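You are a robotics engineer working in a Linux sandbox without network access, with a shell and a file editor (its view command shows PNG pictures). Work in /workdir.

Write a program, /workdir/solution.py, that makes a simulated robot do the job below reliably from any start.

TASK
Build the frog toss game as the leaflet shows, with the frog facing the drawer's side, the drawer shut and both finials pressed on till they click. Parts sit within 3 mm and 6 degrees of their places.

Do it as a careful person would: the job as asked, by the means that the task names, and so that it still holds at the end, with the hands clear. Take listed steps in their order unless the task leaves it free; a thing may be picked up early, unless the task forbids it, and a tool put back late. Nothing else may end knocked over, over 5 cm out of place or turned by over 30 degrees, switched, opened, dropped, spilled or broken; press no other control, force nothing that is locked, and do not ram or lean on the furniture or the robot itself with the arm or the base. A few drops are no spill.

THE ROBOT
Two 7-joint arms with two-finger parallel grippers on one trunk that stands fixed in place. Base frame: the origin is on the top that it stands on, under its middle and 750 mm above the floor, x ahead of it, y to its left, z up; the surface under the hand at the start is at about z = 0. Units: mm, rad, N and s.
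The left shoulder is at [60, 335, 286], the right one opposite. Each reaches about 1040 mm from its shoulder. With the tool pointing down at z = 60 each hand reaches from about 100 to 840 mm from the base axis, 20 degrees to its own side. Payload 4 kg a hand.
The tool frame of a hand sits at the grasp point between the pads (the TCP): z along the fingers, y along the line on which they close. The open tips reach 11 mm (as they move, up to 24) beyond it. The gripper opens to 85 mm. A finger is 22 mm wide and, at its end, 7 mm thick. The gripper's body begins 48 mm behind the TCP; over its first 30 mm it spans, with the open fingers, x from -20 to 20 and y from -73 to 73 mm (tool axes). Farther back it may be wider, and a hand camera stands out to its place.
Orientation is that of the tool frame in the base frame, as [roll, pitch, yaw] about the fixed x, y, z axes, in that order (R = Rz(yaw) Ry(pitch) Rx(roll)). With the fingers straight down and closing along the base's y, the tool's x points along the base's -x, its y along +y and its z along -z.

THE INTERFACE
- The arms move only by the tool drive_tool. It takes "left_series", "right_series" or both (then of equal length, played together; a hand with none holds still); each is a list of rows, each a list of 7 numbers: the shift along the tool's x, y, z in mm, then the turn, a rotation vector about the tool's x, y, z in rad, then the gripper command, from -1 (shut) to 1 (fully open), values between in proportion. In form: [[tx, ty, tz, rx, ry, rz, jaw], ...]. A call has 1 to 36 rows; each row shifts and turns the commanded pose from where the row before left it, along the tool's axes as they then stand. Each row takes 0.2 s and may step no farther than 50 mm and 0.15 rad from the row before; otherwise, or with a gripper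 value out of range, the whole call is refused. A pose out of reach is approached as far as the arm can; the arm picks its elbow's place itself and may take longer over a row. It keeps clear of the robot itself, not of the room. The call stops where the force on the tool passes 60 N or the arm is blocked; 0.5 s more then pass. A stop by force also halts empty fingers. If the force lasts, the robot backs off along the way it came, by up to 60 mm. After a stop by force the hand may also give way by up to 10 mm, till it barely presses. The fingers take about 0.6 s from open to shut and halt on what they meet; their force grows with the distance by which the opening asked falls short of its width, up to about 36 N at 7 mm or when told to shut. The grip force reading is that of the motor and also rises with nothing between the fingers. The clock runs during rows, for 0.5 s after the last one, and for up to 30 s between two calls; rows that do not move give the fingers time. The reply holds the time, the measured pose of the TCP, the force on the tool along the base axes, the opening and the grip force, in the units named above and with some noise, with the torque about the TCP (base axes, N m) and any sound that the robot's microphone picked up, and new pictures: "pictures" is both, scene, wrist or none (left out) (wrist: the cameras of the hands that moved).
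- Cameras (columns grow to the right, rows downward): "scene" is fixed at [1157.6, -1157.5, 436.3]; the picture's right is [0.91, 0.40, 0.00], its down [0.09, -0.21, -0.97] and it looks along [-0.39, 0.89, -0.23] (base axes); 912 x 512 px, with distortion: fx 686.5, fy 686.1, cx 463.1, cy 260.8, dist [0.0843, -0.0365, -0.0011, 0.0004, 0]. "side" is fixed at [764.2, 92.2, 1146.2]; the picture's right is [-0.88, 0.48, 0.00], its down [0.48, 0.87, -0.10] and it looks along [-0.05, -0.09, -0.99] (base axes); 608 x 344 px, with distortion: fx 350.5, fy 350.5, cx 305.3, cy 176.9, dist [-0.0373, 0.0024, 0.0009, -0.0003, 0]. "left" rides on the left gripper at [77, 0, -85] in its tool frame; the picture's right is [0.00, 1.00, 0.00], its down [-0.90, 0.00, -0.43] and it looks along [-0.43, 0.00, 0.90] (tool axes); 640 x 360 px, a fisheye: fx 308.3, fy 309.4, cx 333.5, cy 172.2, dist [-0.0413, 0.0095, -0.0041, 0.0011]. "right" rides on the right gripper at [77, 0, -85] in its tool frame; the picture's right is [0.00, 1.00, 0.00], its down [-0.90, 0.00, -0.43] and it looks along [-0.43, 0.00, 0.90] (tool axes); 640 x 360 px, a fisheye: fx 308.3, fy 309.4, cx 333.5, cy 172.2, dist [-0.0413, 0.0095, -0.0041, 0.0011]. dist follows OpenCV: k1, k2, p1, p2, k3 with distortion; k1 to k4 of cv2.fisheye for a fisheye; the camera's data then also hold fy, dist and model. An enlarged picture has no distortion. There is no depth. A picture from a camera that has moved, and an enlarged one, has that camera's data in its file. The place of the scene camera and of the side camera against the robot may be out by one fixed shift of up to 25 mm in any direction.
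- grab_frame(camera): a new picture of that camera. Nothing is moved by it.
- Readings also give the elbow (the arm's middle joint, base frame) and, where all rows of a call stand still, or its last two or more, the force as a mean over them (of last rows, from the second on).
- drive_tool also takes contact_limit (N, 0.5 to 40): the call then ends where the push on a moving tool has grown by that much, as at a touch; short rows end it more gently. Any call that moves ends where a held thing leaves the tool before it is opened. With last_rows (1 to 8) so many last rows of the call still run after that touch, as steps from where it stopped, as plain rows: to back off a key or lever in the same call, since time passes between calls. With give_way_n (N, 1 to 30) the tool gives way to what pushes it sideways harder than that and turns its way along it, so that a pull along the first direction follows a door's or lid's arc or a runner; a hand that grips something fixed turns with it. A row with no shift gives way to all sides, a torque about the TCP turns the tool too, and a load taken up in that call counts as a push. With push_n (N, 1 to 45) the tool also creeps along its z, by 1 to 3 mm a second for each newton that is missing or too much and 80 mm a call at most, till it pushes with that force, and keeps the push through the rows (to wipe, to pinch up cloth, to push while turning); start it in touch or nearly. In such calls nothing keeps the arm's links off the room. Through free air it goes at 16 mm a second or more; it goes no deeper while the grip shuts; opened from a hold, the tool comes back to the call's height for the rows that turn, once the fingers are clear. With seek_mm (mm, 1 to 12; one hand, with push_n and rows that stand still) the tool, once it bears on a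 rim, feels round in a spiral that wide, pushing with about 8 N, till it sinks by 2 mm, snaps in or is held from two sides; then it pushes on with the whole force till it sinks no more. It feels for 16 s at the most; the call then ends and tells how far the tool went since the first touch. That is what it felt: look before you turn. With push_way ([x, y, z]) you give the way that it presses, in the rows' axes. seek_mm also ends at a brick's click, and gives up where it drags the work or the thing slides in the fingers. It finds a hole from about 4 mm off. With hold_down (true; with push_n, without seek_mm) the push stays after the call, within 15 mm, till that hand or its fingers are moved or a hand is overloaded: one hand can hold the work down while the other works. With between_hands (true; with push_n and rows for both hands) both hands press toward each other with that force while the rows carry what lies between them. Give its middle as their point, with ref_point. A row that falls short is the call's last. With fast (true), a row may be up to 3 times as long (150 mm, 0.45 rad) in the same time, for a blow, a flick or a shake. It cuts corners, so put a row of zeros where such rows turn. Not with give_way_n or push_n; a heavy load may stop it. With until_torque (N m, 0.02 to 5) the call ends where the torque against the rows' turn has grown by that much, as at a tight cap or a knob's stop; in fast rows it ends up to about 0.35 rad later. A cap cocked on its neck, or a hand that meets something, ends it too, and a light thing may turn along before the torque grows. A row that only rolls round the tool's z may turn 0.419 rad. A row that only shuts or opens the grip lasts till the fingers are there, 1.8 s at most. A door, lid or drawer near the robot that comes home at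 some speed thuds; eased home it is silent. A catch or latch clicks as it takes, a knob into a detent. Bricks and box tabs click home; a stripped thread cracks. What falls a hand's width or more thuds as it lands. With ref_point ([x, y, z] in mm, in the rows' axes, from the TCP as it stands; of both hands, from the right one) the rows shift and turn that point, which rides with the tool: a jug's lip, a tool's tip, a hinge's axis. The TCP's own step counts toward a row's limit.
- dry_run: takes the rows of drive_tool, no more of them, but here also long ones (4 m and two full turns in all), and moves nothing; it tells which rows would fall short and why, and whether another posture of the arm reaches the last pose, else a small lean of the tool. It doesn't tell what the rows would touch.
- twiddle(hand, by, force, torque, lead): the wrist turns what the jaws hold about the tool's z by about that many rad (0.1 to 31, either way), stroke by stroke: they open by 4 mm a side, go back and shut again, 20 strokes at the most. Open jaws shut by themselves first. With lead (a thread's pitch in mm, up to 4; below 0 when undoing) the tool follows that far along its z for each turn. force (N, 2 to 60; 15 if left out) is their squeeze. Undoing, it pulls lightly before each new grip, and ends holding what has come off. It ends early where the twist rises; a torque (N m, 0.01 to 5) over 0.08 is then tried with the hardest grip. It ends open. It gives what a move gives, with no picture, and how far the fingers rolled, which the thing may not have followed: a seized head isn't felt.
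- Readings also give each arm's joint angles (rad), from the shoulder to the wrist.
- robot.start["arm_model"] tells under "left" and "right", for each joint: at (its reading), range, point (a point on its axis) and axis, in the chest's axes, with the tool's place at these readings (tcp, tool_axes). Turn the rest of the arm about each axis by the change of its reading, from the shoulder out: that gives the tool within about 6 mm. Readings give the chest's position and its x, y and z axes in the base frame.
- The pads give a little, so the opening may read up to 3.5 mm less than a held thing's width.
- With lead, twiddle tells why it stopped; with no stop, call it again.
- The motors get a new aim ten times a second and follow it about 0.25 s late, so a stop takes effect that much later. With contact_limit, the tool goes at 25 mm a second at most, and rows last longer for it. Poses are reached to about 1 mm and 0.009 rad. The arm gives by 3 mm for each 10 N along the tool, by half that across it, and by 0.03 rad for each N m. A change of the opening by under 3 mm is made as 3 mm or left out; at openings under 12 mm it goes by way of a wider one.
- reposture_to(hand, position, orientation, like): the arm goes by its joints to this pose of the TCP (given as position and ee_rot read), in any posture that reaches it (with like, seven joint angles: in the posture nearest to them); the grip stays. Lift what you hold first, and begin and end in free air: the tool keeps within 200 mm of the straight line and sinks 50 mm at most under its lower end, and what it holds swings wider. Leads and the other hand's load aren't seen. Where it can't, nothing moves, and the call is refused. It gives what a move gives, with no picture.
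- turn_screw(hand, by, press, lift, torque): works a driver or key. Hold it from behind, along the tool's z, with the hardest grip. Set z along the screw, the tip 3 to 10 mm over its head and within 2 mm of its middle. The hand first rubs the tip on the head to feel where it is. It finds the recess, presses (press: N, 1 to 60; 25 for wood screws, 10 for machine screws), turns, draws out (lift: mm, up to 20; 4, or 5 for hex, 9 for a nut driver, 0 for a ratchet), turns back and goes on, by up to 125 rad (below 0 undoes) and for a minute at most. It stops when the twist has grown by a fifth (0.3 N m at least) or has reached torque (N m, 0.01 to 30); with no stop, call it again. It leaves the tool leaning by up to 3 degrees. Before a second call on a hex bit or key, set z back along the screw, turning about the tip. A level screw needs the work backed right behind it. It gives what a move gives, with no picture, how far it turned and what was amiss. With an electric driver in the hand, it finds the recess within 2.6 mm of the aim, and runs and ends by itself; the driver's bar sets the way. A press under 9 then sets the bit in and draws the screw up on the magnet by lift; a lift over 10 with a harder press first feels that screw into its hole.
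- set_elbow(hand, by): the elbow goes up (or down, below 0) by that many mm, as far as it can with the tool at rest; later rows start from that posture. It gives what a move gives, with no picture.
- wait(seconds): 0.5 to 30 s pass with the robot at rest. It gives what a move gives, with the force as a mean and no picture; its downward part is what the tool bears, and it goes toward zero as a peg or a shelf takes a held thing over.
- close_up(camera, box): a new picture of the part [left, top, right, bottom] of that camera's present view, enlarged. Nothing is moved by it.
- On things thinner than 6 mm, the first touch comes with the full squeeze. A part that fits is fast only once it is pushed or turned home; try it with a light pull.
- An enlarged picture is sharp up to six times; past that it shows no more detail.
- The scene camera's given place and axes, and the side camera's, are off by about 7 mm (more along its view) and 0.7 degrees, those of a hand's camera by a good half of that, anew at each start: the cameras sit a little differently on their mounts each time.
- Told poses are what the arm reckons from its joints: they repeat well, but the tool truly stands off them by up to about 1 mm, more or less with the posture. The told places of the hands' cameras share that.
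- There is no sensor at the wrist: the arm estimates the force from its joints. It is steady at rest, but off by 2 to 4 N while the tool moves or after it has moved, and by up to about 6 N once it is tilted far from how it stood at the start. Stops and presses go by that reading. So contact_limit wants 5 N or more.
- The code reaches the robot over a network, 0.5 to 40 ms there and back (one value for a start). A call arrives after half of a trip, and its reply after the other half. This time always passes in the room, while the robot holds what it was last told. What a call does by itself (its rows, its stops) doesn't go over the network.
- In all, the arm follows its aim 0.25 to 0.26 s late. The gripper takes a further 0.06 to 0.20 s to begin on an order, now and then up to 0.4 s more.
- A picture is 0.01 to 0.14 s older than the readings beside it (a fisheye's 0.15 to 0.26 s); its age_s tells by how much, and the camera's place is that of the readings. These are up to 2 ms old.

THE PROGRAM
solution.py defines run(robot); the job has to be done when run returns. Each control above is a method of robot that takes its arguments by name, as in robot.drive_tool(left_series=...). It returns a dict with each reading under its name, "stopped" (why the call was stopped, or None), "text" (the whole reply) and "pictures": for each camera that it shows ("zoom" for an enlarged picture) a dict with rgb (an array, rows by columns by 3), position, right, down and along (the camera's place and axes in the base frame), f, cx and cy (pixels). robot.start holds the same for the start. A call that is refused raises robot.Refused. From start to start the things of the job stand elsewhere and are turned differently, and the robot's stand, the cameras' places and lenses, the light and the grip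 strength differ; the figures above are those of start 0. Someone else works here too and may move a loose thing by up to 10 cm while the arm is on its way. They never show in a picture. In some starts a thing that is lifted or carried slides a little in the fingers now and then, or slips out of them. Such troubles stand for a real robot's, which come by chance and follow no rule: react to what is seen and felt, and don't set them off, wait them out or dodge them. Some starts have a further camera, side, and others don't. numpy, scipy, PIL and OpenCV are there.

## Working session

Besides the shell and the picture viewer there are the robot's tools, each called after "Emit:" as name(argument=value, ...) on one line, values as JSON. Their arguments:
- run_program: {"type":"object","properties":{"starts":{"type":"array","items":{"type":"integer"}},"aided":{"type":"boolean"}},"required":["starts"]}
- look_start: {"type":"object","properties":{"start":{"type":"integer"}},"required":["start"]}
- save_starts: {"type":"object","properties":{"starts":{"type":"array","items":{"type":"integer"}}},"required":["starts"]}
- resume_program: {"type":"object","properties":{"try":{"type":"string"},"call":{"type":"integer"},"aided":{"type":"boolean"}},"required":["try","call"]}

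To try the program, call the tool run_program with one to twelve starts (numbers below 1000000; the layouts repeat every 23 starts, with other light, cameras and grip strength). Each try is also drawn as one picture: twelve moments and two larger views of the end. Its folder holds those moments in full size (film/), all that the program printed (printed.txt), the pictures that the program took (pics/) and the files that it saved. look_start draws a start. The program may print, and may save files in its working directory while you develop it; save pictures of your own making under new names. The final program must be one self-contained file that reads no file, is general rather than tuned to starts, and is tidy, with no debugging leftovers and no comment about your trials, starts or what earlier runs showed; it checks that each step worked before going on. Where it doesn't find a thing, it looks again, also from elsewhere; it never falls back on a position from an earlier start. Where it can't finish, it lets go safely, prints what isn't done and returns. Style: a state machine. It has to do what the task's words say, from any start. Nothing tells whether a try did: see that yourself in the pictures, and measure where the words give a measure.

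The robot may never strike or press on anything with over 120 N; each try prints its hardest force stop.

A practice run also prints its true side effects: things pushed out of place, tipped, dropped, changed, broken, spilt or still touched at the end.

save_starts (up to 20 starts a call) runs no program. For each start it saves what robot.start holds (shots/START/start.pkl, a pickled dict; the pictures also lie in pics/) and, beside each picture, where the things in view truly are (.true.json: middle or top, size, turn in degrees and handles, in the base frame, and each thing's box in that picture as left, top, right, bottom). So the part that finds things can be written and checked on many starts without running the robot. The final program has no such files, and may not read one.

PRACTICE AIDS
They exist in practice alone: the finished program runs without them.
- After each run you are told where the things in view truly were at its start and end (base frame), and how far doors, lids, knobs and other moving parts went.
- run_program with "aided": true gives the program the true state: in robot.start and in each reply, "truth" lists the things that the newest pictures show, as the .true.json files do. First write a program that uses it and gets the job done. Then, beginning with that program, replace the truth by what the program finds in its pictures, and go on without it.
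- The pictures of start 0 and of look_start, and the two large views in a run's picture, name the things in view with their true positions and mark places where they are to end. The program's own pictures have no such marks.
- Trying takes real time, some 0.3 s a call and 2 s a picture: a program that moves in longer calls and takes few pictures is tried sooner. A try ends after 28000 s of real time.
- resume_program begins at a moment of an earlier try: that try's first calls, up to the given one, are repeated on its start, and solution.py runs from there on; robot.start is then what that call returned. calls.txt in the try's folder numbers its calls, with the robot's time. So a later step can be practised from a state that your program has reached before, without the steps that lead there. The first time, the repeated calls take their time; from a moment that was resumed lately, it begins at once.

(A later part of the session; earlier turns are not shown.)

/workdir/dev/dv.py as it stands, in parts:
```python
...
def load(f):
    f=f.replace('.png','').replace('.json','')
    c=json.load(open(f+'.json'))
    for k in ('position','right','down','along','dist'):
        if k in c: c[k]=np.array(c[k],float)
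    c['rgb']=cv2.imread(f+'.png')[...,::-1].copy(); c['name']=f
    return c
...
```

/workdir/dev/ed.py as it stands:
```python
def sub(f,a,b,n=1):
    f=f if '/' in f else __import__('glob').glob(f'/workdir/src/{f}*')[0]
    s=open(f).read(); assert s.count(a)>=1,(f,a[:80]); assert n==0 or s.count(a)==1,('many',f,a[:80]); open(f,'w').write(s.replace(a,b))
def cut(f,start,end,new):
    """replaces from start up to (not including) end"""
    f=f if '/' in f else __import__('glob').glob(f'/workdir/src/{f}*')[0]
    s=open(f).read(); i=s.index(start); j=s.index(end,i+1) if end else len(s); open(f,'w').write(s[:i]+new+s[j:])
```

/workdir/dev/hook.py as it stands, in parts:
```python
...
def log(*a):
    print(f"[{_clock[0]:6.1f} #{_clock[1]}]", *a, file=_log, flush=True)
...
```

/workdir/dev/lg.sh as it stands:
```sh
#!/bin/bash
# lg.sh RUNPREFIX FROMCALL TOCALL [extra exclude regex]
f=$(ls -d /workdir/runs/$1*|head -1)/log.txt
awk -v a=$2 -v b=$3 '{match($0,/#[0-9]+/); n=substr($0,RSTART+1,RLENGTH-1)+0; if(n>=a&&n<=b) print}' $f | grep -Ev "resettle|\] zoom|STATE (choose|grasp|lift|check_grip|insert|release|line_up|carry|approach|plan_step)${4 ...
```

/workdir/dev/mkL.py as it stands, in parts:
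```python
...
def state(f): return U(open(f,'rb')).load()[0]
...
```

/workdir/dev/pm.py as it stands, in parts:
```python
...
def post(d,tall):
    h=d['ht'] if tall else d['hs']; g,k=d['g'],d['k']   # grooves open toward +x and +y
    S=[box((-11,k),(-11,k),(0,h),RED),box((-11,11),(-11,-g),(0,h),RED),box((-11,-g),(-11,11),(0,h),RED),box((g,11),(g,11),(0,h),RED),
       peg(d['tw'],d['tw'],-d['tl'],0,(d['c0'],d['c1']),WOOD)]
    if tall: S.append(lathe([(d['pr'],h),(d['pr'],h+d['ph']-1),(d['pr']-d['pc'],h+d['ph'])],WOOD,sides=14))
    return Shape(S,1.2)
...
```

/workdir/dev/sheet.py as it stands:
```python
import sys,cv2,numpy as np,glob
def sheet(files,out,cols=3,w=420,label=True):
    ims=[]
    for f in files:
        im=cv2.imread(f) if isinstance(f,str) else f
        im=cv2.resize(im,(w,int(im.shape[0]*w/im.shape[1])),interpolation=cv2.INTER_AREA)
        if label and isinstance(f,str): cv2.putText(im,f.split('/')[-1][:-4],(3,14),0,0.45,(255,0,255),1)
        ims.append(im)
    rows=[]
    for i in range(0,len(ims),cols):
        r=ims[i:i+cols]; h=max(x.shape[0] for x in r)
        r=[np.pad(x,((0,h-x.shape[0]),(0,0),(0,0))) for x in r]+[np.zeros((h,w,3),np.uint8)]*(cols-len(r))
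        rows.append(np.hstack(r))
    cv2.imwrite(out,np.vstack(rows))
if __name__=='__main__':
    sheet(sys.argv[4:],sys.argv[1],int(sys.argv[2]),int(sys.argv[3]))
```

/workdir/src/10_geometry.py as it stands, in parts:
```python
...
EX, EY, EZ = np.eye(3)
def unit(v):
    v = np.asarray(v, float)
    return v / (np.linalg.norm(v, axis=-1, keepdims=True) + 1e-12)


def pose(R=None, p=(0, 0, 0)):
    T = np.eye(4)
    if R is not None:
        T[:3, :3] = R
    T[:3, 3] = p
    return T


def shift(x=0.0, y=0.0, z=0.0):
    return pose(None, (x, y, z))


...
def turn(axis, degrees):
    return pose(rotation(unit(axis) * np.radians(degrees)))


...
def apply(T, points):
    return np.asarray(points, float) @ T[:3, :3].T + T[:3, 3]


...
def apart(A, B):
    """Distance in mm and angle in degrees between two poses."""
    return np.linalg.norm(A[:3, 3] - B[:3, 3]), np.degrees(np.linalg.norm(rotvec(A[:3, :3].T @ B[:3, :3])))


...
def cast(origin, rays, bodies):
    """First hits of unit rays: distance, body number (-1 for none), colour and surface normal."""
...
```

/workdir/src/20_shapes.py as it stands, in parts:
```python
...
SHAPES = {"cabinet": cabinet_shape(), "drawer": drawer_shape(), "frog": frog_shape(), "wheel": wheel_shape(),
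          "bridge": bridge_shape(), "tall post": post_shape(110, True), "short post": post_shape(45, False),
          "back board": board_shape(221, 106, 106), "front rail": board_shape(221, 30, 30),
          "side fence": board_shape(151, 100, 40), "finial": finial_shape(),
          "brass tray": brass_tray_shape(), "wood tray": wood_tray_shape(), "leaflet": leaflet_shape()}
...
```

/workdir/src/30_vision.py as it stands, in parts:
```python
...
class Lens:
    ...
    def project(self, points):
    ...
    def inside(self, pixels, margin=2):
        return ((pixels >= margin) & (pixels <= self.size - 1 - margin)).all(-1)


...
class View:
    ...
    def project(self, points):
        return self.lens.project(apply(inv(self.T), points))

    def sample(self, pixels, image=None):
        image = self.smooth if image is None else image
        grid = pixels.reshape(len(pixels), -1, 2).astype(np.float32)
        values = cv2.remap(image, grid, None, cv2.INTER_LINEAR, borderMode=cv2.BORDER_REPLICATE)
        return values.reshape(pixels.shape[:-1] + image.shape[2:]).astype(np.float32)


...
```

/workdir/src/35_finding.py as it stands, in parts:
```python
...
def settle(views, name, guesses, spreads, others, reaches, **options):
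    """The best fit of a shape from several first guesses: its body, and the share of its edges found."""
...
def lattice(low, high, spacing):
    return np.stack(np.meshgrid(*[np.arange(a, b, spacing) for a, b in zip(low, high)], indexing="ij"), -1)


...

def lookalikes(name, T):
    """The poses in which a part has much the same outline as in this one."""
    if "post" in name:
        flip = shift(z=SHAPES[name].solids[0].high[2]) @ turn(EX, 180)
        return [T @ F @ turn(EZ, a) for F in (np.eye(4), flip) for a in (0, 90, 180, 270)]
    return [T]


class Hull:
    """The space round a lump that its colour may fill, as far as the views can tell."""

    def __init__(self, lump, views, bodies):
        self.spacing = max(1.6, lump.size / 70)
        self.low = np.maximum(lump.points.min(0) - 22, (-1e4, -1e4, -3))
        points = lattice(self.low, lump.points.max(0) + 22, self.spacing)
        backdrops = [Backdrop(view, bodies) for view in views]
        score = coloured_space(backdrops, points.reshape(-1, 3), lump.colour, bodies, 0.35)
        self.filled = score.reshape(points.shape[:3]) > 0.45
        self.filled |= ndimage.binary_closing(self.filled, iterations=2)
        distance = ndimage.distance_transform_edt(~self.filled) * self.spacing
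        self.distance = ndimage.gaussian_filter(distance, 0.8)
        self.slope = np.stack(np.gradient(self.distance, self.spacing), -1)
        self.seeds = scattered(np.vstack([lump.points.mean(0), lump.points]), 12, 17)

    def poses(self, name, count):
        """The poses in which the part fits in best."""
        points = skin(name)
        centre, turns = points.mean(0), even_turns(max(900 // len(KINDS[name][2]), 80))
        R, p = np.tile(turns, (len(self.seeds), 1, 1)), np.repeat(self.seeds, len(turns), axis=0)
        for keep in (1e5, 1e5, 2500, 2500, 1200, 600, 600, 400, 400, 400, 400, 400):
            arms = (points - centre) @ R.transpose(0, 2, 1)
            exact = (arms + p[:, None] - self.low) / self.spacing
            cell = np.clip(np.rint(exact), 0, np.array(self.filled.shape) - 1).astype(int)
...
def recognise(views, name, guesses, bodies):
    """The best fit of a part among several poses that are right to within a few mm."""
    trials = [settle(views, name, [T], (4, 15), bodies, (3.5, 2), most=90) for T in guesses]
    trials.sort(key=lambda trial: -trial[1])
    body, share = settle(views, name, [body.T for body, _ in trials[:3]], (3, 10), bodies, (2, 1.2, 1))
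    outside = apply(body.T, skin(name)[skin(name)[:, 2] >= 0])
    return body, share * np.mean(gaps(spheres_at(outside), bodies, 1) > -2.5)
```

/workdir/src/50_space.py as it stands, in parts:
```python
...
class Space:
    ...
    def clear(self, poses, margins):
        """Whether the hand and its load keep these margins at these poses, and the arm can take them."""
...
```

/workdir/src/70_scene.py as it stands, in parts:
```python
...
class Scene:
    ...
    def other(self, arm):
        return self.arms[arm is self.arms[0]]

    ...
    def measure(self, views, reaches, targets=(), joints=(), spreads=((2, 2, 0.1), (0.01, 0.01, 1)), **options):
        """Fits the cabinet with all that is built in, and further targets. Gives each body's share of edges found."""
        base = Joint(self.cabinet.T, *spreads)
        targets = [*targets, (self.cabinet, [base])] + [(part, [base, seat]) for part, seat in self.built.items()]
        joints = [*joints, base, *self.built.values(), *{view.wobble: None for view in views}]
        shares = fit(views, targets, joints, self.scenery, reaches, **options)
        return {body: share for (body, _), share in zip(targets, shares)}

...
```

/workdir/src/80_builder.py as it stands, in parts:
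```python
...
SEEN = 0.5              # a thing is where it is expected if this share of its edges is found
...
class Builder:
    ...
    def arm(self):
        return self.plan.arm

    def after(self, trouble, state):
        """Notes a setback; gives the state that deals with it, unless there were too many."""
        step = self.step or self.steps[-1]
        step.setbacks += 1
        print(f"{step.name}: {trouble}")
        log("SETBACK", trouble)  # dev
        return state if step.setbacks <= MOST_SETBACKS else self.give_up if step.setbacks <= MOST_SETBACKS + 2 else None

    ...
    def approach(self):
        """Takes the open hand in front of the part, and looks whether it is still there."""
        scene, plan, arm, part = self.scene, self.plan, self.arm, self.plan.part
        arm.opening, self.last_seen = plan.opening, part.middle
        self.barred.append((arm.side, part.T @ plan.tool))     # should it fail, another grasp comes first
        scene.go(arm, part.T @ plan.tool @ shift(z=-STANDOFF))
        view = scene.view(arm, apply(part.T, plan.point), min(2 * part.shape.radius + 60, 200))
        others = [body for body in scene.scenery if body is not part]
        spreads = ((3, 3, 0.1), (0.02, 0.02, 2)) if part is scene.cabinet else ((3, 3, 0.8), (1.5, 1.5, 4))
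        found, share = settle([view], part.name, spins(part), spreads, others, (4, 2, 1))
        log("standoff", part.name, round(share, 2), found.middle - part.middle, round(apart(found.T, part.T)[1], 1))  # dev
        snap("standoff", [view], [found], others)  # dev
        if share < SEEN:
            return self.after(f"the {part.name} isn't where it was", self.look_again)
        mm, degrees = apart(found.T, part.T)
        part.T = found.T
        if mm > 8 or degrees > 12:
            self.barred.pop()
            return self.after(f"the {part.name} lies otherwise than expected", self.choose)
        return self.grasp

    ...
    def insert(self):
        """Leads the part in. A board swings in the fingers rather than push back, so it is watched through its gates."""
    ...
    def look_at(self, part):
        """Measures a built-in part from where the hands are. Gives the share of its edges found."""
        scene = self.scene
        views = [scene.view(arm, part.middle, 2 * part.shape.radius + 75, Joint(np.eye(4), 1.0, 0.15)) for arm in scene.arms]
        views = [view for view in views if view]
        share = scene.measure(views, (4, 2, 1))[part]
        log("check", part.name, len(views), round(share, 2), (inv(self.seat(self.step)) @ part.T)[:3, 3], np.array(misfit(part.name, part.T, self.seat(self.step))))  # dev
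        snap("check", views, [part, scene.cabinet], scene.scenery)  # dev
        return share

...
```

```bash
cd /workdir; sed -n '1,/^class Joint/p' src/30_vision.py; cat dev/dv.py; cat dev/mkL.py | head -30
```

```text
# --------------------------------------------------------------------------------------
# Pictures, and the matching of shapes to their edges
# --------------------------------------------------------------------------------------

def ramp(x, zero, one):
    return np.clip((x - zero) / (one - zero), 0, 1)


def colour_table():
    """For 64 levels of red, green and blue: how well they match each colour. 0.5 is "may be"."""
    r, g, b = np.meshgrid(*[np.arange(2, 256, 4, dtype=np.float32)] * 3, indexing="ij")
    reddish, bluish, light = np.log((r + 8) / (g + 8)), np.log((b + 8) / (g + 8)), np.maximum(np.maximum(r, g), b)
    hue = reddish + 0.42 * bluish
    dim, glare = 0.5 * ramp(light, 45, 22), 0.5 * ramp(r, 165, 215) * ramp(reddish, -0.2, -0.1)
    warm = ramp(reddish, -0.08, 0.0) * ramp(hue, 0.42, 0.25)
    table = np.ones(r.shape + (10,), np.float32)
    table[..., GREEN] = ramp(reddish, -0.03, -0.11) * ramp(bluish, 0.1, 0.02) * ramp(bluish, -0.48, -0.33) * (1 - 2 * glare)
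    table[..., BROWN] = warm * ramp(bluish, -0.46, -0.32) * ramp(hue, 0.25, 0.15) * ramp(light, 175, 135)
    table[..., BRASS] = np.maximum(ramp(bluish, -0.3, -0.62) * ramp(hue, 0.3, 0.15), np.maximum(dim, glare))
    table[..., WOOD] = np.maximum(warm * ramp(bluish, -0.2, -0.34) * ramp(bluish, -1.15, -0.8) * ramp(light, 40, 75), glare)
    table[..., RED] = np.maximum(ramp(hue, 0.2, 0.42), 0.6 * dim)
    table[..., WHITE] = ramp(reddish, -0.11, -0.05) * ramp(reddish, 0.3, 0.18) * ramp(bluish, -0.55, -0.36) * ramp(light, 85, 140)
    table[..., BLUE] = ramp(reddish, -0.06, -0.2) * ramp(bluish, 0.0, 0.1)
    table[..., WALNUT] = np.maximum(ramp(reddish, -0.05, 0.05) * ramp(light, 150, 110), 2 * dim)
    table[..., DARK] = np.maximum(ramp(light, 110, 60), 0.5)
    return table


COLOUR_TABLE = colour_table()
CONFUSABLE = np.eye(10, dtype=bool)     # [a, b]: a thing of colour b may look like colour a
CONFUSABLE[:, UNKNOWN] = True
CONFUSABLE[BRASS, [WOOD, WALNUT, DARK]] = CONFUSABLE[WOOD, [BRASS, WHITE, WALNUT]] = True
CONFUSABLE[WHITE, [WOOD, BROWN]] = CONFUSABLE[WALNUT, [BROWN, WOOD, BRASS, RED, DARK]] = True
CONFUSABLE[BROWN, [WALNUT, WOOD, WHITE, DARK]] = CONFUSABLE[RED, WALNUT] = True


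def matches(rgb, colour):
    level = rgb.astype(np.uint8) >> 2
    return COLOUR_TABLE[level[..., 0], level[..., 1], level[..., 2], colour]


class Lens:
    """The projection of a camera or of an enlarged picture."""

    def __init__(self, picture):
        self.f = np.array([picture["f"], picture.get("fy", picture["f"])])
        self.centre = np.array([picture["cx"], picture["cy"]])
        self.model, self.k = picture.get("model"), picture.get("dist")
        self.size = np.array(picture["rgb"].shape[1::-1])

    def project(self, points):
        x, z, k = points[..., :2], points[..., 2:], self.k
        if self.model == "fisheye":
            r = np.linalg.norm(x, axis=-1, keepdims=True) + 1e-9
            t = np.arctan2(r, z)
            x = x / r * t * (1 + k[0] * t ** 2 + k[1] * t ** 4 + k[2] * t ** 6 + k[3] * t ** 8)
            return np.where(t < 0.97, x * self.f + self.centre, -1e4)
        return np.where(z > 1, np.clip(x / np.maximum(z, 1) * self.f + self.centre, -1e4, 1e4), -1e4)

    def rays(self, pixels):
        x, k = (pixels - self.centre) / self.f, self.k
        if self.model != "fisheye":
            return unit(np.concatenate([x, np.ones_like(x[..., :1])], -1))
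        r = t = np.linalg.norm(x, axis=-1, keepdims=True)
        for _ in range(4):
            t = r / (1 + k[0] * t ** 2 + k[1] * t ** 4 + k[2] * t ** 6 + k[3] * t ** 8)
        return np.concatenate([unit(x) * np.sin(t), np.cos(t)], -1)

    def inside(self, pixels, margin=2):
        return ((pixels >= margin) & (pixels <= self.size - 1 - margin)).all(-1)


def told_pose(picture):
    axes = np.array([picture["right"], picture["down"], picture["along"]], float).T
    return pose(Rotation.from_matrix(axes).as_matrix(), picture["position"])


class Joint:
import sys,glob,json,os,time,pickle,re
sys.path.insert(0,'/workdir/dev')
import numpy as np, cv2
np.set_printoptions(precision=2,suppress=True,linewidth=170)
def log(*a): print('   LOG',*a)
for _f in sorted(glob.glob('/workdir/src/*.py')):
    exec(compile(open(_f).read(),_f,'exec'),globals())
from sheet import sheet
def load(f):
    f=f.replace('.png','').replace('.json','')
    c=json.load(open(f+'.json'))
    for k in ('position','right','down','along','dist'):
        if k in c: c[k]=np.array(c[k],float)
    c['rgb']=cv2.imread(f+'.png')[...,::-1].copy(); c['name']=f
    return c
def last(): return sorted(glob.glob('/workdir/runs/*'))[-1]
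def run_dir(n): return glob.glob(f'/workdir/runs/{n:03d}_*')[0]
def draw(view,bodies,others=(),scale=1,col=(255,0,255),crop=None,size=None):
    im=view.rgb[...,::-1].copy(); o=np.zeros(2); 
    if crop is not None:
        uv=view.project(np.vstack([b.vertices for b in bodies])); lo=uv.min(0); hi=uv.max(0); c=(lo+hi)/2; r=(hi-lo).max()/2*crop
        o=c-r; scale=size/(2*r)
        im=cv2.warpAffine(im,np.array([[scale,0,-o[0]*scale],[0,scale,-o[1]*scale]]),(size,size))
    elif scale!=1: im=cv2.warpAffine(im,np.array([[scale,0,0],[0,scale,0.]]),(int(im.shape[1]*scale),int(im.shape[0]*scale)))
    for b in bodies:
        e=Edges(view,b,[b.T],list(bodies)+list(others),1.0,most=900)
        if not e.count: continue
        for p in (view.project(apply(b.T,e.marks))-o)*scale: cv2.circle(im,(int(round(p[0]*4)),int(round(p[1]*4))),4,col,-1,cv2.LINE_AA,2)
    return im
def hand_views(run,nums,mount,wobble=(0.5,0.08)):
    """views of zoom pictures of one hand; pictures from the same place share a wobble joint"""
    vs=[];js=[];prev=None
    for n in nums:
        fs=glob.glob(f'{run_dir(run)}/pics/{n:03d}_*.png')
        if not fs: continue
        c=load(fs[0]); T=told_pose(c)
        if prev is None or apart(prev,T)[0]>5: js.append(Joint(np.eye(4),*wobble))
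        prev=T; v=View(c,[T,js[-1],mount]); v.name=n; vs.append(v)
    return vs,js
def fit_dims(views,targets,joints,dims,free,others=(),reaches=(3,2,1,1),prior=2.0,**opt):
    """targets: (builder(dims)->Shape, chain)"""
    d0=dict(dims)
    for reach in reaches:
      for tol in (0.6*reach,0.3*reach):
        bodies=[Body(b(dims),chain_pose(ch)[0]) for b,ch in targets]
        es=[];owner=[]
        for v in views:
            for k,(b,ch) in enumerate(targets):
                e=Edges(v,bodies[k],ch,bodies+list(others),reach,**opt)
                if e.count: es.append(e); owner.append(k)
        dV=[[(b({**dims,f:dims[f]+0.01}).vertices-bodies[k].shape.vertices)/0.01 for f in free] for k,(b,ch) in enumerate(targets)]
        tot=np.zeros(len(free))
        dM=[]
        for e,k in zip(es,owner):
            s=bodies[k].shape; en=s.ends[e.index]; sh=s.share[e.index]
            dM.append(np.array([d[en[:,0]]*(1-sh)+d[en[:,1]]*sh for d in dV[k]]).reshape(len(free),e.count,3))
        for it in range(3):
            J,off=normal_equations(es,joints,tol)
            D=[]
            for e,m in zip(es,dM):
                pts,ac,o,w=e.measure(tol); R=chain_pose(e.chain)[0][:3,:3]
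                sc=np.sqrt(w)/(np.hypot(0.5*tol+0.1,0.7*e.pixel)*np.sqrt(1+e.count/60))
                D.append(((m@R.T)*ac).sum(-1).T*sc[:,None])
            D=np.vstack(D+[np.zeros((6*len(joints),len(free)))])
            A=np.block([[J,D],[np.zeros((len(free),J.shape[1])),np.eye(len(free))/prior]])
            r=np.r_[off,[(dims[f]-d0[f])/prior for f in free]]
            H=A.T@A; st=np.linalg.solve(H,-A.T@r)
            for k,j in enumerate(joints): j.adjust(st[6*k:6*k+6])
            sd=st[6*len(joints):]
            for f,x in zip(free,sd): dims[f]+=x
            for e,m in zip(es,dM): e.marks=e.marks+np.tensordot(sd,m,1)
    sig=np.sqrt(np.diag(np.linalg.inv(H)))[6*len(joints):]
    print(' '.join(f'{f}={dims[f]:.2f}({s:.2f})' for f,s in zip(free,sig)))
    w=np.concatenate([e.measure(0.3)[3] for e in es]); o=np.concatenate([e.measure(0.3)[2] for e in es])
    print('found',w.mean().round(2),'rms',np.sqrt((w*o*o).sum()/w.sum()).round(3))
    return [Body(b(dims),chain_pose(ch)[0]) for b,ch in targets]
def show(T): return f'{T[:3,3]} rot {np.degrees(rotvec(T))} head {heading(T):.2f} tilt {angle(T[:3,2],EZ):.2f}'
def off(j): o=j.offset; return np.r_[o[:3],np.degrees(o[3:])]
def shots(run):
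    d=pickle.load(open(run+'/shots.pkl','rb'))
    for s in d['shots']: s[4]['rgb']=cv2.imdecode(s[4]['rgb'],1)
    return d
RUNS={int(r.split('start')[1]):r for r in sorted(glob.glob('/workdir/runs/016_*')+glob.glob('/workdir/runs/017_*'))}
RUNS=dict(sorted(RUNS.items()))
class FakeArm(Arm):
    def __init__(s,name,camera):
        s.name=name; s.side=1 if name=='left' else -1; s.camera=camera; s.mount=Joint(np.eye(4),4.0,0.5); s.load=None; s.width=85
def make_views(d,use_tcp=False):
    arms={n:FakeArm(n,c) for n,c in d['camera'].items()}; vs=[]
    for tag,n,T,w,p in d['shots']:
        a=arms[n]; a.width=w; a.T=T; v=a.view(p); v.tag=tag
        if use_tcp: v.chain[0]=T
        vs.append(v)
    return arms,vs
def truth_pose(t,dx=0,dy=0,z=0,dyaw=0): return shift(*t['centre'][:2],z)@turn(EZ,t['yaw']+dyaw)@shift(dx,dy)

KIND={'frog game cabinet':'cabinet','token drawer':'drawer','brass frog':'frog','paddle wheel':'wheel','brass bridge':'bridge'}
def true_bodies(truth,loose=True):
    B=[]; first=True
    for t in truth:
        k=KIND.get(t['name'],t['name']); S=SHAPES[k]
        if t['tilt']>2 and k!='wheel': continue
        R=turn(EZ,t['yaw']+180*(k=='side fence'))@turn(EX,15 if k=='wheel' else 0)
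        T=shift(*t['centre'])@R@shift(*-S.middle)
        if k=='cabinet': T[2,3]=0
        if loose or k not in('frog','bridge','finial','short post'): B.append(Body(S,T,k))
        if k=='wheel': B.append(Body(SHAPES['brass tray'],truth_pose(t),'brass tray'))
        if k=='tall post' and first: first=False; B.append(Body(SHAPES['wood tray'],truth_pose(t,dyaw=-90),'wood tray'))
    return B
def calibrated(r):
    d=shots(r); arms,vs=make_views(d); B=true_bodies(d['truth']); sv=[v for v in vs if v.tag in('survey',) or v.tag.startswith('cab')]
    ms=[a.mount for a in arms.values()]; c=B[0]; C=Joint(c.T,(8,8,.3),(.02,.02,3))
    fit(sv,[(c,[C])],[C]+ms,B,reaches=(10,6,3)); fit(sv,[(c,[C])],[C]+ms+[v.wobble for v in sv],B,reaches=(2,))
    return d,arms,vs,B

def world(st,verbose=False):
    d=shots(RUNS[st]); arms,vs=make_views(d); sv=[v for v in vs if v.tag=='survey']
    c,s=find_cabinet(sv); S=[s]
    bd=[Backdrop(v,[c]) for v in sv]; tb=find_table(top_view(bd,GREEN,0)); B=[tb,c]
    dr,s=find_drawer(sv,bd,B); B.append(dr); S.append(s)
    bd=[Backdrop(v,B[1:]) for v in sv]; g=bare_table(bd,tb)
    for n in('brass tray','wood tray'):
        t,s=find_tray(sv,bd,n,g,B); B.append(t); S.append(s)
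    bd=[Backdrop(v,B[1:]) for v in sv]; l,s=find_leaflet(sv,bd,bare_table(bd,tb),B); B.insert(3,l); S.append(s)
    H=[Body(SHAPES[k],t.T@T,k) for t in B[-2:] for k,T in HOLDERS[t.name] if k not in SMALL_PARTS]
    js=[Joint(b.T,*FLAT) for b in (c,B[-2],B[-1])]
    tg=[(c,[js[0]]),(B[-2],[js[1]]),(B[-1],[js[2]])]+[(h,[js[2],inv(js[2].T)@h.T]) for h in H[1:]]
    S+=fit(sv+[v for v in vs if v.tag.startswith('cab')],tg,js+[a.mount for a in arms.values()]+[v.wobble for v in sv],B+H,(3,2),most=100)
    for h in H:
        b,s=settle(sv,h.name,[h.T],(1.5,2),[x for x in B+H if x is not h],(3,2)); h.T=b.T; S.append(s)
    if verbose: print(st,np.array(S))
    return d,arms,vs,sv,B+H
def cached_world(st):
    f=f'/workdir/view/w{st}.pkl'
    if not os.path.exists(f):
        d,arms,vs,sv,B=world(st,True); pickle.dump(([(b.name,b.T,b.shape.high) for b in B],{n:a.mount.T for n,a in arms.items()}),open(f,'wb'))
    L,M=pickle.load(open(f,'rb')); d=shots(RUNS[st]); arms,vs=make_views(d)
    for n in M: arms[n].mount.T=M[n]
    B=[Body(SHAPES[n] if n!='table' else Shape([box(h[0],h[1],(-20,0),GREEN)],1e3),T,n) for n,T,h in L]
    return d,arms,vs,[v for v in vs if v.tag=='survey'],B
"""saves the world after the first survey of runs as view/L{layout}.pkl"""
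from dv import *
import dv
class U(pickle.Unpickler):
    def persistent_load(s,p): return None if p[0]=='robot' else SHAPES[p[1]] if p[0]=='shape' else dv.__dict__[p[1]]
def state(f): return U(open(f,'rb')).load()[0]
if __name__=='__main__':
  for st in RUNS:
    f=f'/workdir/view/L{st}.pkl'
    if not os.path.exists(f):
        L=pickle.load(open(f'/workdir/view/w{st}.pkl','rb'))[0]+[(n,T,None) for n,T in pickle.load(open(f'/workdir/view/p{st}.pkl','rb'))]; pickle.dump(L,open(f,'wb'))
  for r in sorted(glob.glob('/workdir/runs/*')):
    fs=sorted(glob.glob(r+'/states/*_choose.pkl')); st=int(r.split('start')[1])%23; f=f'/workdir/view/L{st}.pkl'
    if not fs or (os.path.exists(f) and len(pickle.load(open(f,'rb')))==20): continue
    try: s=state(fs[0]).scene
    except Exception as e: print(r,e); continue
    if s.built: continue
    L=[(b.name,b.T,b.shape.high) for b in [s.table]+s.things]; print(r,len(L)); pickle.dump(L,open(f,'wb'))
```

```bash
cd /workdir; sed -n '/^class Arm/,$p' src/40_robot.py; ls runs/027_start43/pics | sed -n '100,130p' | tr '\n' ' '; ls runs | tr '\n' ' '
```

```text
class Arm:
    """One arm: what it was told, what it reads, its camera, and what it holds."""

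    def __init__(self, robot, name, side):
        self.robot, self.name, self.side = robot, name, side
        self.read(robot.start)
        self.aim, self.opening = self.T, OPEN
        picture = robot.start["pictures"][name]
        self.lens, self.camera = Lens(picture), inv(self.T) @ told_pose(picture)
        self.mount = Joint(np.eye(4), 4.0, 0.5)
        self.load = self.grip = self.held_width = self.stopped = None
        self.clicked = False

    def read(self, reply):
        reading = lambda key: np.array(reply[f"{self.name}_{key}"], float)
        self.T = pose(Rotation.from_euler("xyz", reading("ee_rot")).as_matrix(), reading("position"))
        self.joints, self.elbow = reading("joint angles"), reading("elbow")
        self.force, self.width = reading("ft_force"), float(reading("gripper_width"))

    @property
    def gripper(self):
        return gripper(int(round(np.clip(self.width, 0, OPEN))))

    @property
    def eye(self):
        """The camera's pose in the tool's frame."""
        return self.camera @ self.mount.T

    def rows(self, poses):
        jaw, rows = float(np.clip(2 * self.opening / OPEN - 1, -1, 1)), []
        for A, B in zip([self.aim] + poses, poses):
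            step = inv(A) @ B
            rows.append([*map(float, step[:3, 3]), *map(float, rotvec(step)), jaw])
        return rows

    def arrived(self, reply, poses):
        """Takes in the reply to rows that were to lead through these poses."""
        self.read(reply)
        mm, degrees = apart(poses[-1], self.T)
        lost = reply["stopped"] or mm > 12 or degrees > 4
        self.aim = self.T if lost else poses[-1]
        if self.load:
            self.load.T = self.T @ self.grip
        return not lost

    def follow(self, poses, **options):
        """Leads the tool through the poses; tells whether it got to the end."""
        for k in range(0, len(poses), 36):
            some = poses[k:k + 36]
            reply = self.robot.drive_tool(**{f"{self.name}_series": self.rows(some)}, **options)
            self.clicked |= "snap" in reply["text"] or "click" in reply["text"]
            self.stopped = reply["stopped"]
            if not self.arrived(reply, some):
                return False
        return True

    def can_follow(self, legs):
        """Asks the robot whether its joints allow this way."""
        poses = [T for leg in legs for T in leg.steps()]
        if not poses:
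            return True
        reply = self.robot.dry_run(**{f"{self.name}_series": self.rows(poses[::-(len(poses) // 36 + 1)][::-1])})
        if "short" in reply["text"]: log("dry", reply["text"][:130])  # dev
        return "short" not in reply["text"]

    def straight(self, goal, speed=1.0, rest=0, **options):
        return self.follow(Leg(self.aim, goal).steps(speed) + [goal] * rest, **options)

    def creep(self, goal, row_mm, limit, rest=0):
        """Goes straight to the goal in short rows, but stops where it meets a push of this many N."""
        return self.follow(list(Leg(self.aim, goal).samples(row_mm, row_mm / 2)[1:]) + [goal] * rest, contact_limit=limit)

    def corrected(self, goal):
        """A goal straight ahead, shifted against the way in which the tool now stands aside from its line."""
        ahead, error = unit(goal[:3, 3] - self.aim[:3, 3]), self.T[:3, 3] - self.aim[:3, 3]
        return moved(goal, -0.7 * np.clip(error - ahead * (error @ ahead), -1.2, 1.2))

    def press(self, force):
        """Pushes straight down with this many N for two seconds."""
        self.follow([self.aim] * 10, push_n=force, push_way=list(map(float, -self.T[2, :3])))
        self.aim = self.T

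    def resettle(self):
        """At rest in free air: lets what the arm reads correct the reckoning of what it was told."""
        mm, degrees = apart(self.aim, self.T)
        log("resettle", self.name, (self.T - self.aim)[:3, 3], round(degrees, 2), "q", self.joints, "elbow", (self.elbow - posture(self.side, self.T)[1]).round())  # dev
        self.aim = between(self.aim, self.T, 0.8 if mm > 1.2 or degrees > 0.5 else 0.2)

    def elbows(self, poses):
        """Where the elbow will be at each of the poses: the arm moves its joints as little as it can, so it swivels."""
        swivels, joints, places = np.arange(-90, 70, 0.1)[:, None], self.joints, []
        for T in poses:
            choices, elbows, _ = posture(self.side, np.broadcast_to(T, (len(swivels), 4, 4)), swivels)
            best = np.argmin((((choices - joints + np.pi) % (2 * np.pi) - np.pi) ** 2).sum(1))
            joints = choices[best]
            places.append(elbows[best])
        return places

    def raise_elbow(self):
        sunk = posture(self.side, self.T, 0)[1][2] - self.elbow[2]
        if sunk > 10:
            self.read(self.robot.set_elbow(hand=self.name, by=float(sunk)))
            log("elbow raised", self.name, round(sunk), (self.elbow - posture(self.side, self.T, 0)[1]).round(), (self.T - self.aim)[:3, 3])  # dev

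    def twisted(self, T):
        """Whether the shoulder has turned over, or a joint is wound round otherwise than the pose T needs."""
        return self.joints[1] < -0.05 or np.abs(self.joints - posture(self.side, T)[0])[3:].max() > 2.5

    def reposture(self, T):
        """Goes to a pose by its joints, into the posture with the elbow up."""
        self.read(self.robot.reposture_to(hand=self.name, position=list(T[:3, 3]), like=list(posture(self.side, T)[0]),
                                          orientation=list(Rotation.from_matrix(T[:3, :3]).as_euler("xyz"))))
        self.aim = self.T

    def set_opening(self, width):
        self.opening = width
        return self.follow([self.aim])

    def shut_on(self, width):
        """Shuts the fingers in small steps, so that they don't jerk a thing of this width."""
        steps = [*np.arange(min(self.opening, width + 10) - 3.2, max(width - 4, 0), -3.2), 0.0]
        self.opening = 0
        reply = self.robot.drive_tool(**{f"{self.name}_series": [[0] * 6 + [float(2 * w / OPEN - 1)] for w in steps]})
        self.arrived(reply, [self.aim])

    def let_go(self, opening):
        """Opens the fingers and draws them back."""
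        self.load = None
        self.set_opening(opening)
        self.creep(self.aim @ shift(z=-25), 5.0, 15)
        self.straight(self.aim @ shift(z=25 - STANDOFF), rest=2)
        self.resettle()

    def view(self, picture, wobble=None, others=()):
        """A view from this hand's camera; the wobble stands for what the arm doesn't know of its pose."""
        tool = self.T
        wobble = wobble or Joint(np.eye(4), 0.5, 0.06)
        view = View(picture, [tool, wobble, self.camera, self.mount],
                    [Body(self.gripper.seen_from_own_camera, tool)] + [Body(a.gripper.shape, a.T) for a in others])
        view.arm, view.tool, view.wobble = self, tool, wobble
        return view

    def zoom(self, point, size):
        """An enlarged picture of about this many mm round a point, or None if that is out of view."""
        local = apply(inv(self.T @ self.eye), point)
        middle = self.lens.project(local)
        half = np.clip(self.lens.f[0] * np.arctan(size / 2 / np.linalg.norm(local)), 53, self.lens.size[1] / 2 - 1)
        rim = np.array([66, 0])     # the fisheye's corners can't be enlarged
        if not self.lens.inside(middle, rim - half / 2):
            return None
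        middle = np.clip(middle, rim + half, self.lens.size - rim - half)
        frame = [int(round(v)) for v in (*(middle - half), *(middle + half))]
        picture = self.robot.close_up(camera=self.name, box=frame)["pictures"]["zoom"]
        if picture["f"] < 250: log("WIDE zoom", frame, picture["f"])  # dev
        return picture
175_zoom.png 176_zoom.json 176_zoom.png 178_zoom.json 178_zoom.png 179_zoom.json 179_zoom.png 184_zoom.json 184_zoom.png 185_zoom.json 185_zoom.png 190_zoom.json 190_zoom.png 191_zoom.json 191_zoom.png 200_zoom.json 200_zoom.png 201_zoom.json 201_zoom.png 206_zoom.json 206_zoom.png 218_zoom.json 218_zoom.png 219_zoom.json 219_zoom.png 221_zoom.json 221_zoom.png 222_zoom.json 222_zoom.png 226_zoom.json 226_zoom.png 003_start5 004_start0 005_start0 006_start0 007_start0 008_start0 009_start0 010_start1 011_start0 012_start2 013_start2 014_start0 015_start0 015_start1 015_start2 015_start3 015_start4 015_start5 016_start1 016_start6 017_start15 017_start17 017_start18 017_start19 017_start20 017_start3 017_start8 017_start9 018_start1 018_start2 019_start2 020_start2 021_start2 022_start0 022_start1 022_start3 022_start4 023_start10 023_start11 023_start12 023_start13 023_start14 023_start16 023_start21 023_start22 023_start23 023_start27 023_start28 023_start7 024_start10 025_start10 025_start11 025_start13 025_start7 026_start1 026_start11 026_start12 026_start16 026_start21 026_start22 026_start28 026_start4 027_start25 027_start26 027_start29 027_start31 027_start32 027_start37 027_start38 027_start40 027_start41 027_start42 027_start43 027_start46 
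```

```bash
cd /workdir; cat dev/ed.py; sed -n '/^def cast/,/^def /p' src/10_geometry.py | head -40; ls runs/027_start43/pics | wc -l; ls runs/027_start43/pics | tail -3; cat runs/027_start43/pics/175_zoom.json | head -c 600; sed -n '170,176p' runs/027_start43/calls.txt | cut -c1-150
```

```text
def sub(f,a,b,n=1):
    f=f if '/' in f else __import__('glob').glob(f'/workdir/src/{f}*')[0]
    s=open(f).read(); assert s.count(a)>=1,(f,a[:80]); assert n==0 or s.count(a)==1,('many',f,a[:80]); open(f,'w').write(s.replace(a,b))
def cut(f,start,end,new):
    """replaces from start up to (not including) end"""
    f=f if '/' in f else __import__('glob').glob(f'/workdir/src/{f}*')[0]
    s=open(f).read(); i=s.index(start); j=s.index(end,i+1) if end else len(s); open(f,'w').write(s[:i]+new+s[j:])
def cast(origin, rays, bodies):
    """First hits of unit rays: distance, body number (-1 for none), colour and surface normal."""
    count = len(rays)
    distance, which = np.full(count, 1e5), np.full(count, -1)
    colour, normal = np.full(count, UNKNOWN), np.zeros((count, 3))
    for number, body in enumerate(bodies):
        shape, R = body.shape, body.T[:3, :3]
        to = body.middle - origin
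        index = np.flatnonzero(to @ to - np.maximum(rays @ to, 0) ** 2 < shape.radius ** 2)
        if not len(index):
            continue
        start, local = (origin - body.T[:3, 3]) @ R, rays[index] @ R
        to = shape.middles - start
        passes = (to * to).sum(1)[:, None] - np.maximum(to @ local.T, 0) ** 2 < shape.radii[:, None] ** 2
        for k in np.flatnonzero(passes.any(1)):
            solid, near = shape.solids[k], np.flatnonzero(passes[k])
            slope = local[near] @ solid.normals.T
            slope[slope == 0] = 1e-12
            t = (solid.offsets - solid.normals @ start) / slope
            entering = np.where(slope < 0, t, -np.inf)
            face = entering.argmax(1)
            enter = entering[np.arange(len(near)), face]
            hit = (enter > 0) & (enter < np.where(slope > 0, t, np.inf).min(1)) & (enter < distance[index[near]])
            rays_hit = index[near[hit]]
            distance[rays_hit], which[rays_hit], colour[rays_hit] = enter[hit], number, solid.colour
            normal[rays_hit] = solid.normals[face[hit]] @ R.T
    return distance, which, colour, normal
524
909_zoom.png
910_zoom.json
910_zoom.png
{"position": [472.5, -294.9, 126.5], "right": [-1.0, -0.0112, -0.0004], "down": [-0.0103, 0.9063, 0.4224], "along": [-0.0043, 0.4224, -0.9063], "f": 393.2, "cx": 288.6, "cy": 297.8, "age_s": 0.212}170 259.6 s close_up
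171 259.7 s close_up
172 260.7 s dry_run
173 265.0 s drive_tool
174 265.1 s dry_run
175 268.2 s drive_tool
176 268.2 s close_up
```

```bash
cd /workdir; python3 - <<'E'
import sys; sys.path.insert(0,'dev')
from ed import *
sub('35','''class Hull:
''','''def grooves_shown(views, post, others):
    """For each of a post's faces (+x, +y, -x, -y): how clearly the views show a groove (over 0) or none (under 0)."""
    face, votes = lattice((11, -7, 5), (12, 8, post.shape.solids[0].high[2] - 4), 1.0)[0, :, ::4], np.zeros(4)
    for view, k in itertools.product(views, range(4)):
        T, eye = post.T @ turn(EZ, 90 * k), view.T[:3, 3]
        points = apply(T, face)
        to, pixels = points[[0, -1]] - eye, view.project(points)
        depth = cast(eye, unit(to).reshape(-1, 3), [post] + others + view.robot_parts)[0].reshape(2, -1)
        shown = ((np.abs(depth - np.linalg.norm(to, axis=-1)) < 1.5) & (unit(to) @ T[:3, 0] < -0.3)).all(0)
        shown &= view.lens.inside(pixels).all(0) & (np.linalg.norm(pixels[0] - pixels[-1], axis=-1) > 10)
        if shown.any():
            light = view.sample(pixels[:, shown]).sum(-1) + 30
            uneven = np.median(np.ptp(light, axis=0) / light.max(0))
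            RAW.append((k, uneven, shown.sum(), float(np.mean(unit(to) @ T[:3, 0])), np.linalg.norm(pixels[0] - pixels[-1], axis=-1).mean()))  # tmp
            votes[k] += np.clip((uneven - 0.13) / 0.08, -1, 1) * min(shown.sum() / 6, 1)
    return votes


class Hull:
''')
E
cat > dev/gr.py <<'E'
from mkL import *
import dv
dv.RAW=RAW=[]
out=[]
for r in sorted(glob.glob('/workdir/runs/02[67]_*')):
    if r.endswith(('43','32')): continue
    sts=sorted(glob.glob(r+'/states/*_choose.pkl'))
    for f in sts:
        n=int(os.path.basename(f)[:4])
        pics=[p for m in (n-1,n) for p in glob.glob(f'{r}/pics/{m:03d}_zoom.json')]
        if not pics: continue
        try: b=state(f)
        except Exception as e: continue
        s=b.scene
        posts=[p for p in s.things if 'post' in p.name]
        for pf in pics:
            c=load(pf); arm=min(s.arms,key=lambda a:np.linalg.norm((a.T@a.camera)[:3,3]-c['position']))
            if np.linalg.norm((arm.T@arm.camera)[:3,3]-c['position'])>3: continue
            v=arm.view(c,None,[s.other(arm)])
            for p in posts:
                RAW.clear(); grooves_shown([v],p,[x for x in s.things if x is not p])
                out+=[(*x,pf,p.name) for x in RAW]
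pickle.dump(out,open('/workdir/view/gr.pkl','wb'))
a=np.array([x[:5] for x in out])
for g in (1,0):
    m=((a[:,0]<2)==g)&(a[:,2]>=3); print('groove' if g else 'plain',m.sum(),np.percentile(a[m,1],[0,1,5,25,50,75,95,99,100]).round(3))
E
cd dev; time python3 gr.py
```

```text
Traceback (most recent call last):
  File "/workdir/dev/gr.py", line 26, in <module>
    m=((a[:,0]<2)==g)&(a[:,2]>=3); print('groove' if g else 'plain',m.sum(),np.percentile(a[m,1],[0,1,5,25,50,75,95,99,100]).round(3))
        ~^^^^^
IndexError: too many indices for array: array is 1-dimensional, but 2 were indexed

real	0m4.844s
user	0m4.406s
sys	0m0.220s
```

```bash
cd /workdir; ls runs/027_start46/pics | grep json | tr '\n' ' ' | sed 's/_zoom.json//g' | cut -c1-900; echo; ls runs/027_start46/states | grep choose | tr '\n' ' '; grep -n close_up runs/027_start46/calls.txt | sed -n '20,40p' | tr '\n' ' '
```

```text
000_left.json 000_right.json 000_scene.json 000_side.json 003_left.json 003_right.json 005_left.json 005_right.json 006_left.json 006_right.json 008_left.json 008_right.json 009_left.json 009_right.json 014 018 024 027 034 037 041 044 048 051 055 058 062 066 069 073 076 080 083 087 090 093 097 100 104 108 126 129 133 145 146 148 149 151 152 157 158 163 164 173 174 177 191 192 194 195 200 201 205 206 210 225 226 228 229 234 235 239 240 243 258 259 262 263 266 267 271 272 275 287 288 290 291 295 296 300 301 304 317 318 321 322 326 327 331 332 335 348 349 351 352 357 358 362 363 366 379 380 382 383 387 388 392 393 396 409 410 412 413 418 419 423 424 427 438 439 441 442 445 446 452 453 456 469 470 472 473 476 477 482 483 486 497 498 500 501 504 505 507 508 511 512 518 519 522 534 535 538 539 542 543 545 546 549 550 555 556 560 572 573 575 576 579 580 585 586 590 600 601 603 604 607 608 614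 6

0087_choose.pkl 0108_choose.pkl 0138_choose.pkl 0147_choose.pkl 0176_choose.pkl 0207_choose.pkl 0237_choose.pkl 0264_choose.pkl 0293_choose.pkl 0322_choose.pkl 0351_choose.pkl 0380_choose.pkl 0407_choose.pkl 0436_choose.pkl 0470_choose.pkl 0506_choose.pkl 0535_choose.pkl 0562_choose.pkl 0571_choose.pkl 72:72 96.4 s close_up 75:75 98.6 s close_up 78:78 101.2 s close_up 81:81 103.9 s close_up 84:84 106.1 s close_up 87:87 109.1 s close_up 90:90 116.4 s close_up 105:105 140.6 s close_up 108:108 144.2 s close_up 111:111 148.6 s close_up 121:121 167.9 s close_up 122:122 168.0 s close_up 124:124 171.4 s close_up 125:125 171.4 s close_up 127:127 174.6 s close_up 128:128 174.6 s close_up 132:132 185.7 s close_up 133:133 185.7 s close_up 137:137 191.4 s close_up 138:138 191.4 s close_up 146:146 205.2 s close_up 
```

```bash
cd /workdir; cat > dev/gr.py <<'E'
from mkL import *
import dv
dv.RAW=RAW=[]
out=[]
for r in sorted(glob.glob('/workdir/runs/02[67]_*')):
    if r.endswith(('43','32')): continue
    P={p:np.array(json.load(open(p))['position']) for p in sorted(glob.glob(f'{r}/pics/*_zoom.json'))}
    for f in sorted(glob.glob(r+'/states/*_choose.pkl')+glob.glob(r+'/states/*_grasp.pkl')):
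        try: b=state(f)
        except Exception as e: continue
        s=b.scene
        posts=[p for p in s.things if 'post' in p.name]
        for arm in s.arms if 'choose' in f else [b.plan.arm]:
            near=[p for p in P if np.linalg.norm((arm.T@arm.camera)[:3,3]-P[p])<1.5]
            if not near: continue
            pf=near[-1] if 'choose' in f else near[0]; v=arm.view(load(pf),None,[s.other(arm)])
            for p in posts:
                RAW.clear(); grooves_shown([v],p,[x for x in s.things if x is not p])
                out+=[(*x,pf,p.name,f) for x in RAW]
pickle.dump(out,open('/workdir/view/gr.pkl','wb'))
a=np.array([x[:5] for x in out])
for g in (1,0):
    m=((a[:,0]<2)==g)&(a[:,2]>=3); print('groove' if g else 'plain',m.sum(),np.percentile(a[m,1],[0,1,5,25,50,75,95,99,100]).round(3))
E
cd dev; time python3 gr.py
```

```text
groove 643 [0.03 0.32 0.42 0.57 0.64 0.68 0.78 0.83 0.91]
plain 375 [0.01 0.01 0.01 0.02 0.03 0.05 0.09 0.3  0.4 ]
real	0m32.222s
user	0m29.242s
sys	0m1.110s
```

```bash
cd /workdir; python3 - <<'E'
import sys; sys.path.insert(0,'dev')
from ed import *
cut('35','def lookalikes','class Hull','''def lookalikes(name, T):
    """The poses in which a part has much the same outline as in this one."""
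    return [T, T @ shift(z=SHAPES[name].solids[0].high[2]) @ turn(EX, 180)] if "post" in name else [T]


def grooves_shown(views, post, others):
    """For each of a post's faces (+x, +y, -x, -y): how clearly the views show a groove (over 0) or none (under 0)."""
    face, votes = lattice((11, -7, 5), (12, 8, post.shape.solids[0].high[2] - 4), 1.0)[0, :, ::4], np.zeros(4)
    for view, k in itertools.product(views, range(4)):
        T, eye = post.T @ turn(EZ, 90 * k), view.T[:3, 3]
        points = apply(T, face)
        to, pixels = points[[0, -1]] - eye, view.project(points)
        depth = cast(eye, unit(to).reshape(-1, 3), [post] + others + view.robot_parts)[0].reshape(2, -1)
        shown = ((np.abs(depth - np.linalg.norm(to, axis=-1)) < 1.5) & (unit(to) @ T[:3, 0] < -0.3)).all(0)
        shown &= view.lens.inside(pixels).all(0) & (np.linalg.norm(pixels[0] - pixels[-1], axis=-1) > 10)
        if shown.any():
            light = view.sample(pixels[:, shown]).sum(-1) + 30
            uneven = np.median(np.ptp(light, axis=0) / light.max(0))
            votes[k] += np.clip((uneven - 0.24) / 0.16, -1, 1) * min(shown.sum() / 6, 1)
    return votes


def respun(views, part, others):
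    """A part's pose. That of a post is turned so that its grooves lie where the views show grooves."""
    if "post" not in part.name:
        return part.T
    votes = grooves_shown(views, part, others)
    log("grooves", votes)  # dev
    return part.T @ turn(EZ, 90 * np.argmax(votes + np.roll(votes, -1) + (0.6, 0, 0, 0)))


''')
sub('35','''    body, share = settle(views, name, [body.T for body, _ in trials[:3]], (3, 10)''','''    body, share = settle(views, name, [respun(views, body, bodies) for body, _ in trials[:3]], (3, 10)''')
sub('80','''        if share < SEEN:
            return self.after(f"the {part.name} isn't where it was", self.look_again)
        mm, degrees = apart(found.T, part.T)
        part.T = found.T
''','''        mm, degrees = apart(respun([view], found, others), part.T)
        if share < SEEN or degrees > 70:
            return self.after(f"the {part.name} isn't where it was", self.look_again)
        part.T = found.T
''')
sub('80','''        share = scene.measure(views, (4, 2, 1))[part]
''','''        share = scene.measure(views, (4, 2, 1))[part]
        part.T = respun(views, part, scene.scenery)
''')
E
W=170 dev/lg.sh 027_start32 0 2000 "watch|grip|line up|entry|entered|inserted|short|standoff|grasp T|check|confirm|TEXT" | sed -n '/slipped/,$p' | head -30; ls runs/027_start32/states | tail -22 | tr '\n' ' '; cat dev/plot.py | head -40
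```

```text
[456.1 #314] SETBACK the bridge slipped out of the fingers
[456.1 #314] STATE look_again bridge
[462.8 #323] look again bridge 0.91 [10.8 16.74]
[462.8 #323] plan None inf 98 18
[462.8 #323] plan ('right', 'bridge', ([0., 3., 7.]), (51), 59, 67, 'lean', 20, 70) 17.68 10912 16
[462.8 #323] plan ('right', 'bridge', ([0., 0., 34.]), (12), 28, 28, 'lean', 0, 0) 0.0 1599 1
[488.0 #333] SETBACK the fingers missed the bridge
[488.0 #333] STATE look_again bridge
[496.4 #342] look again bridge 0.04 [11.64 15.37]
[511.1 #357] lumps [(2, ([488., -258., 18.]), 219)]
[518.2 #366] identify [488. -258. 18.] 3 bridge 1 0.93 [498.34 -253.95 14.45] head 111.8 tilt 89.3
[518.2 #366] plan None inf 257 30
[518.2 #366] plan ('right', 'bridge', ([0., -3., 7.]), (51), 59, 67, 'lean', 19, 70) 18.79 12496 15
[518.2 #366] plan ('right', 'bridge', ([0., 0., 34.]), (12), 28, 28, 'lean', 0, 0) 0.0 1599 1
[539.0 #374] STATE put_down bridge
[549.2 #377] lowered [0.02 -0.18 0.39] [0.4 1. 2.7]
[553.2 #380] STATE look_again bridge
[565.6 #389] look again bridge 0.82 [1.01 0.83]
[565.6 #389] plan ('right', 'bridge', ([0., 0., 34.]), (12), 28, 28, 'lean', 1, 0) 0.0 1647 1
[604.7 #418] plan ('left', 'tall post', ([0, 0, 92]), (22), 38, 38, 'lean', 10, 10) 0.94 1974 1
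[625.9 #430] STOP drive_tool stopped in row 13 (left hand): the held thing left the tool; the commanded pose is now the measured one
[625.9 #430] SETBACK the left arm was stopped on its way: stopped in row 13 (left hand): the held thing left the tool; the commanded pose is now the measured one
[625.9 #430] STATE recover tall post
[625.9 #430] STATE dropped tall post
[627.1 #431] SETBACK the tall post slipped out of the fingers
[627.1 #431] STATE search tall post
[639.7 #446] lumps [(4, ([465., 195., 32.]), 1145), (4, ([421., 249., 20.]), 476)]
[648.6 #458] identify [465. 195. 32.] 3 tall post 8 0.88 [520.54 197.81 11.22] head -85.7 tilt 89.7
[648.6 #458] plan ('left', 'tall post', ([0, 0, 92]), (22), 38, 38, 'lean', 10, 10) 1.03 921 1
[684.9 #485] plan None inf 192 0
0397_carry.pkl 0401_line_up.pkl 0418_choose.pkl 0423_grasp.pkl 0428_carry.pkl 0430_recover.pkl 0458_choose.pkl 0461_grasp.pkl 0466_carry.pkl 0470_line_up.pkl 0485_choose.pkl 0504_choose.pkl 0513_choose.pkl 0522_choose.pkl 0531_choose.pkl 0540_choose.pkl 0549_choose.pkl 0558_choose.pkl 0567_choose.pkl 0576_choose.pkl 0585_choose.pkl 0585_finish.pkl from dv import *
def plot(B,hands=(),f='/workdir/view/a.png',s=0.75,ret=False):
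    im=np.full((int(900*s),int(1400*s),3),255,np.uint8); uv=lambda p:np.c_[(700-p[:,1])*s,(900-p[:,0])*s].astype(np.int32)
    for b in list(B)+list(hands):
        col=(0,0,255) if any(b is h for h in hands) else (0,140,0) if b.name=='table' else (0,0,0)
        for so in b.shape.solids: cv2.polylines(im,[cv2.convexHull(uv(apply(b.T,so.points)))],True,col,1)
        if b.name=='cabinet': cv2.line(im,*map(tuple,uv(apply(b.T,[(0,-95,0),(0,-140,0)])).tolist()),(255,0,0),2)
    for y in (330,-330): cv2.circle(im,tuple(uv(np.array([[60,y]]))[0].tolist()),int(50*s),(255,0,0))
    if ret: return im
    cv2.imwrite(f,im)

def render(B,point,eye,size=420,fov=0.3):
    z=unit(point-eye); x=unit(np.cross(z,EZ if abs(z[2])<.99 else EX)); y=np.cross(z,x); g=np.linspace(-fov,fov,size)
    u,v=np.meshgrid(g,g); rays=unit(z+u[...,None]*x+v[...,None]*y).reshape(-1,3)
    d,w,c,n=cast(eye,rays,B); pal=np.array([(90,160,90),(70,90,120),(40,190,220),(130,180,220),(40,40,200),(240,240,240),(200,120,40),(40,60,90),(90,90,90),(150,150,150)])
    return (pal[c]*(0.6+0.4*n@unit([.4,.6,1]))[:,None]).clip(0,255).reshape(size,size,3).astype(np.uint8)
```

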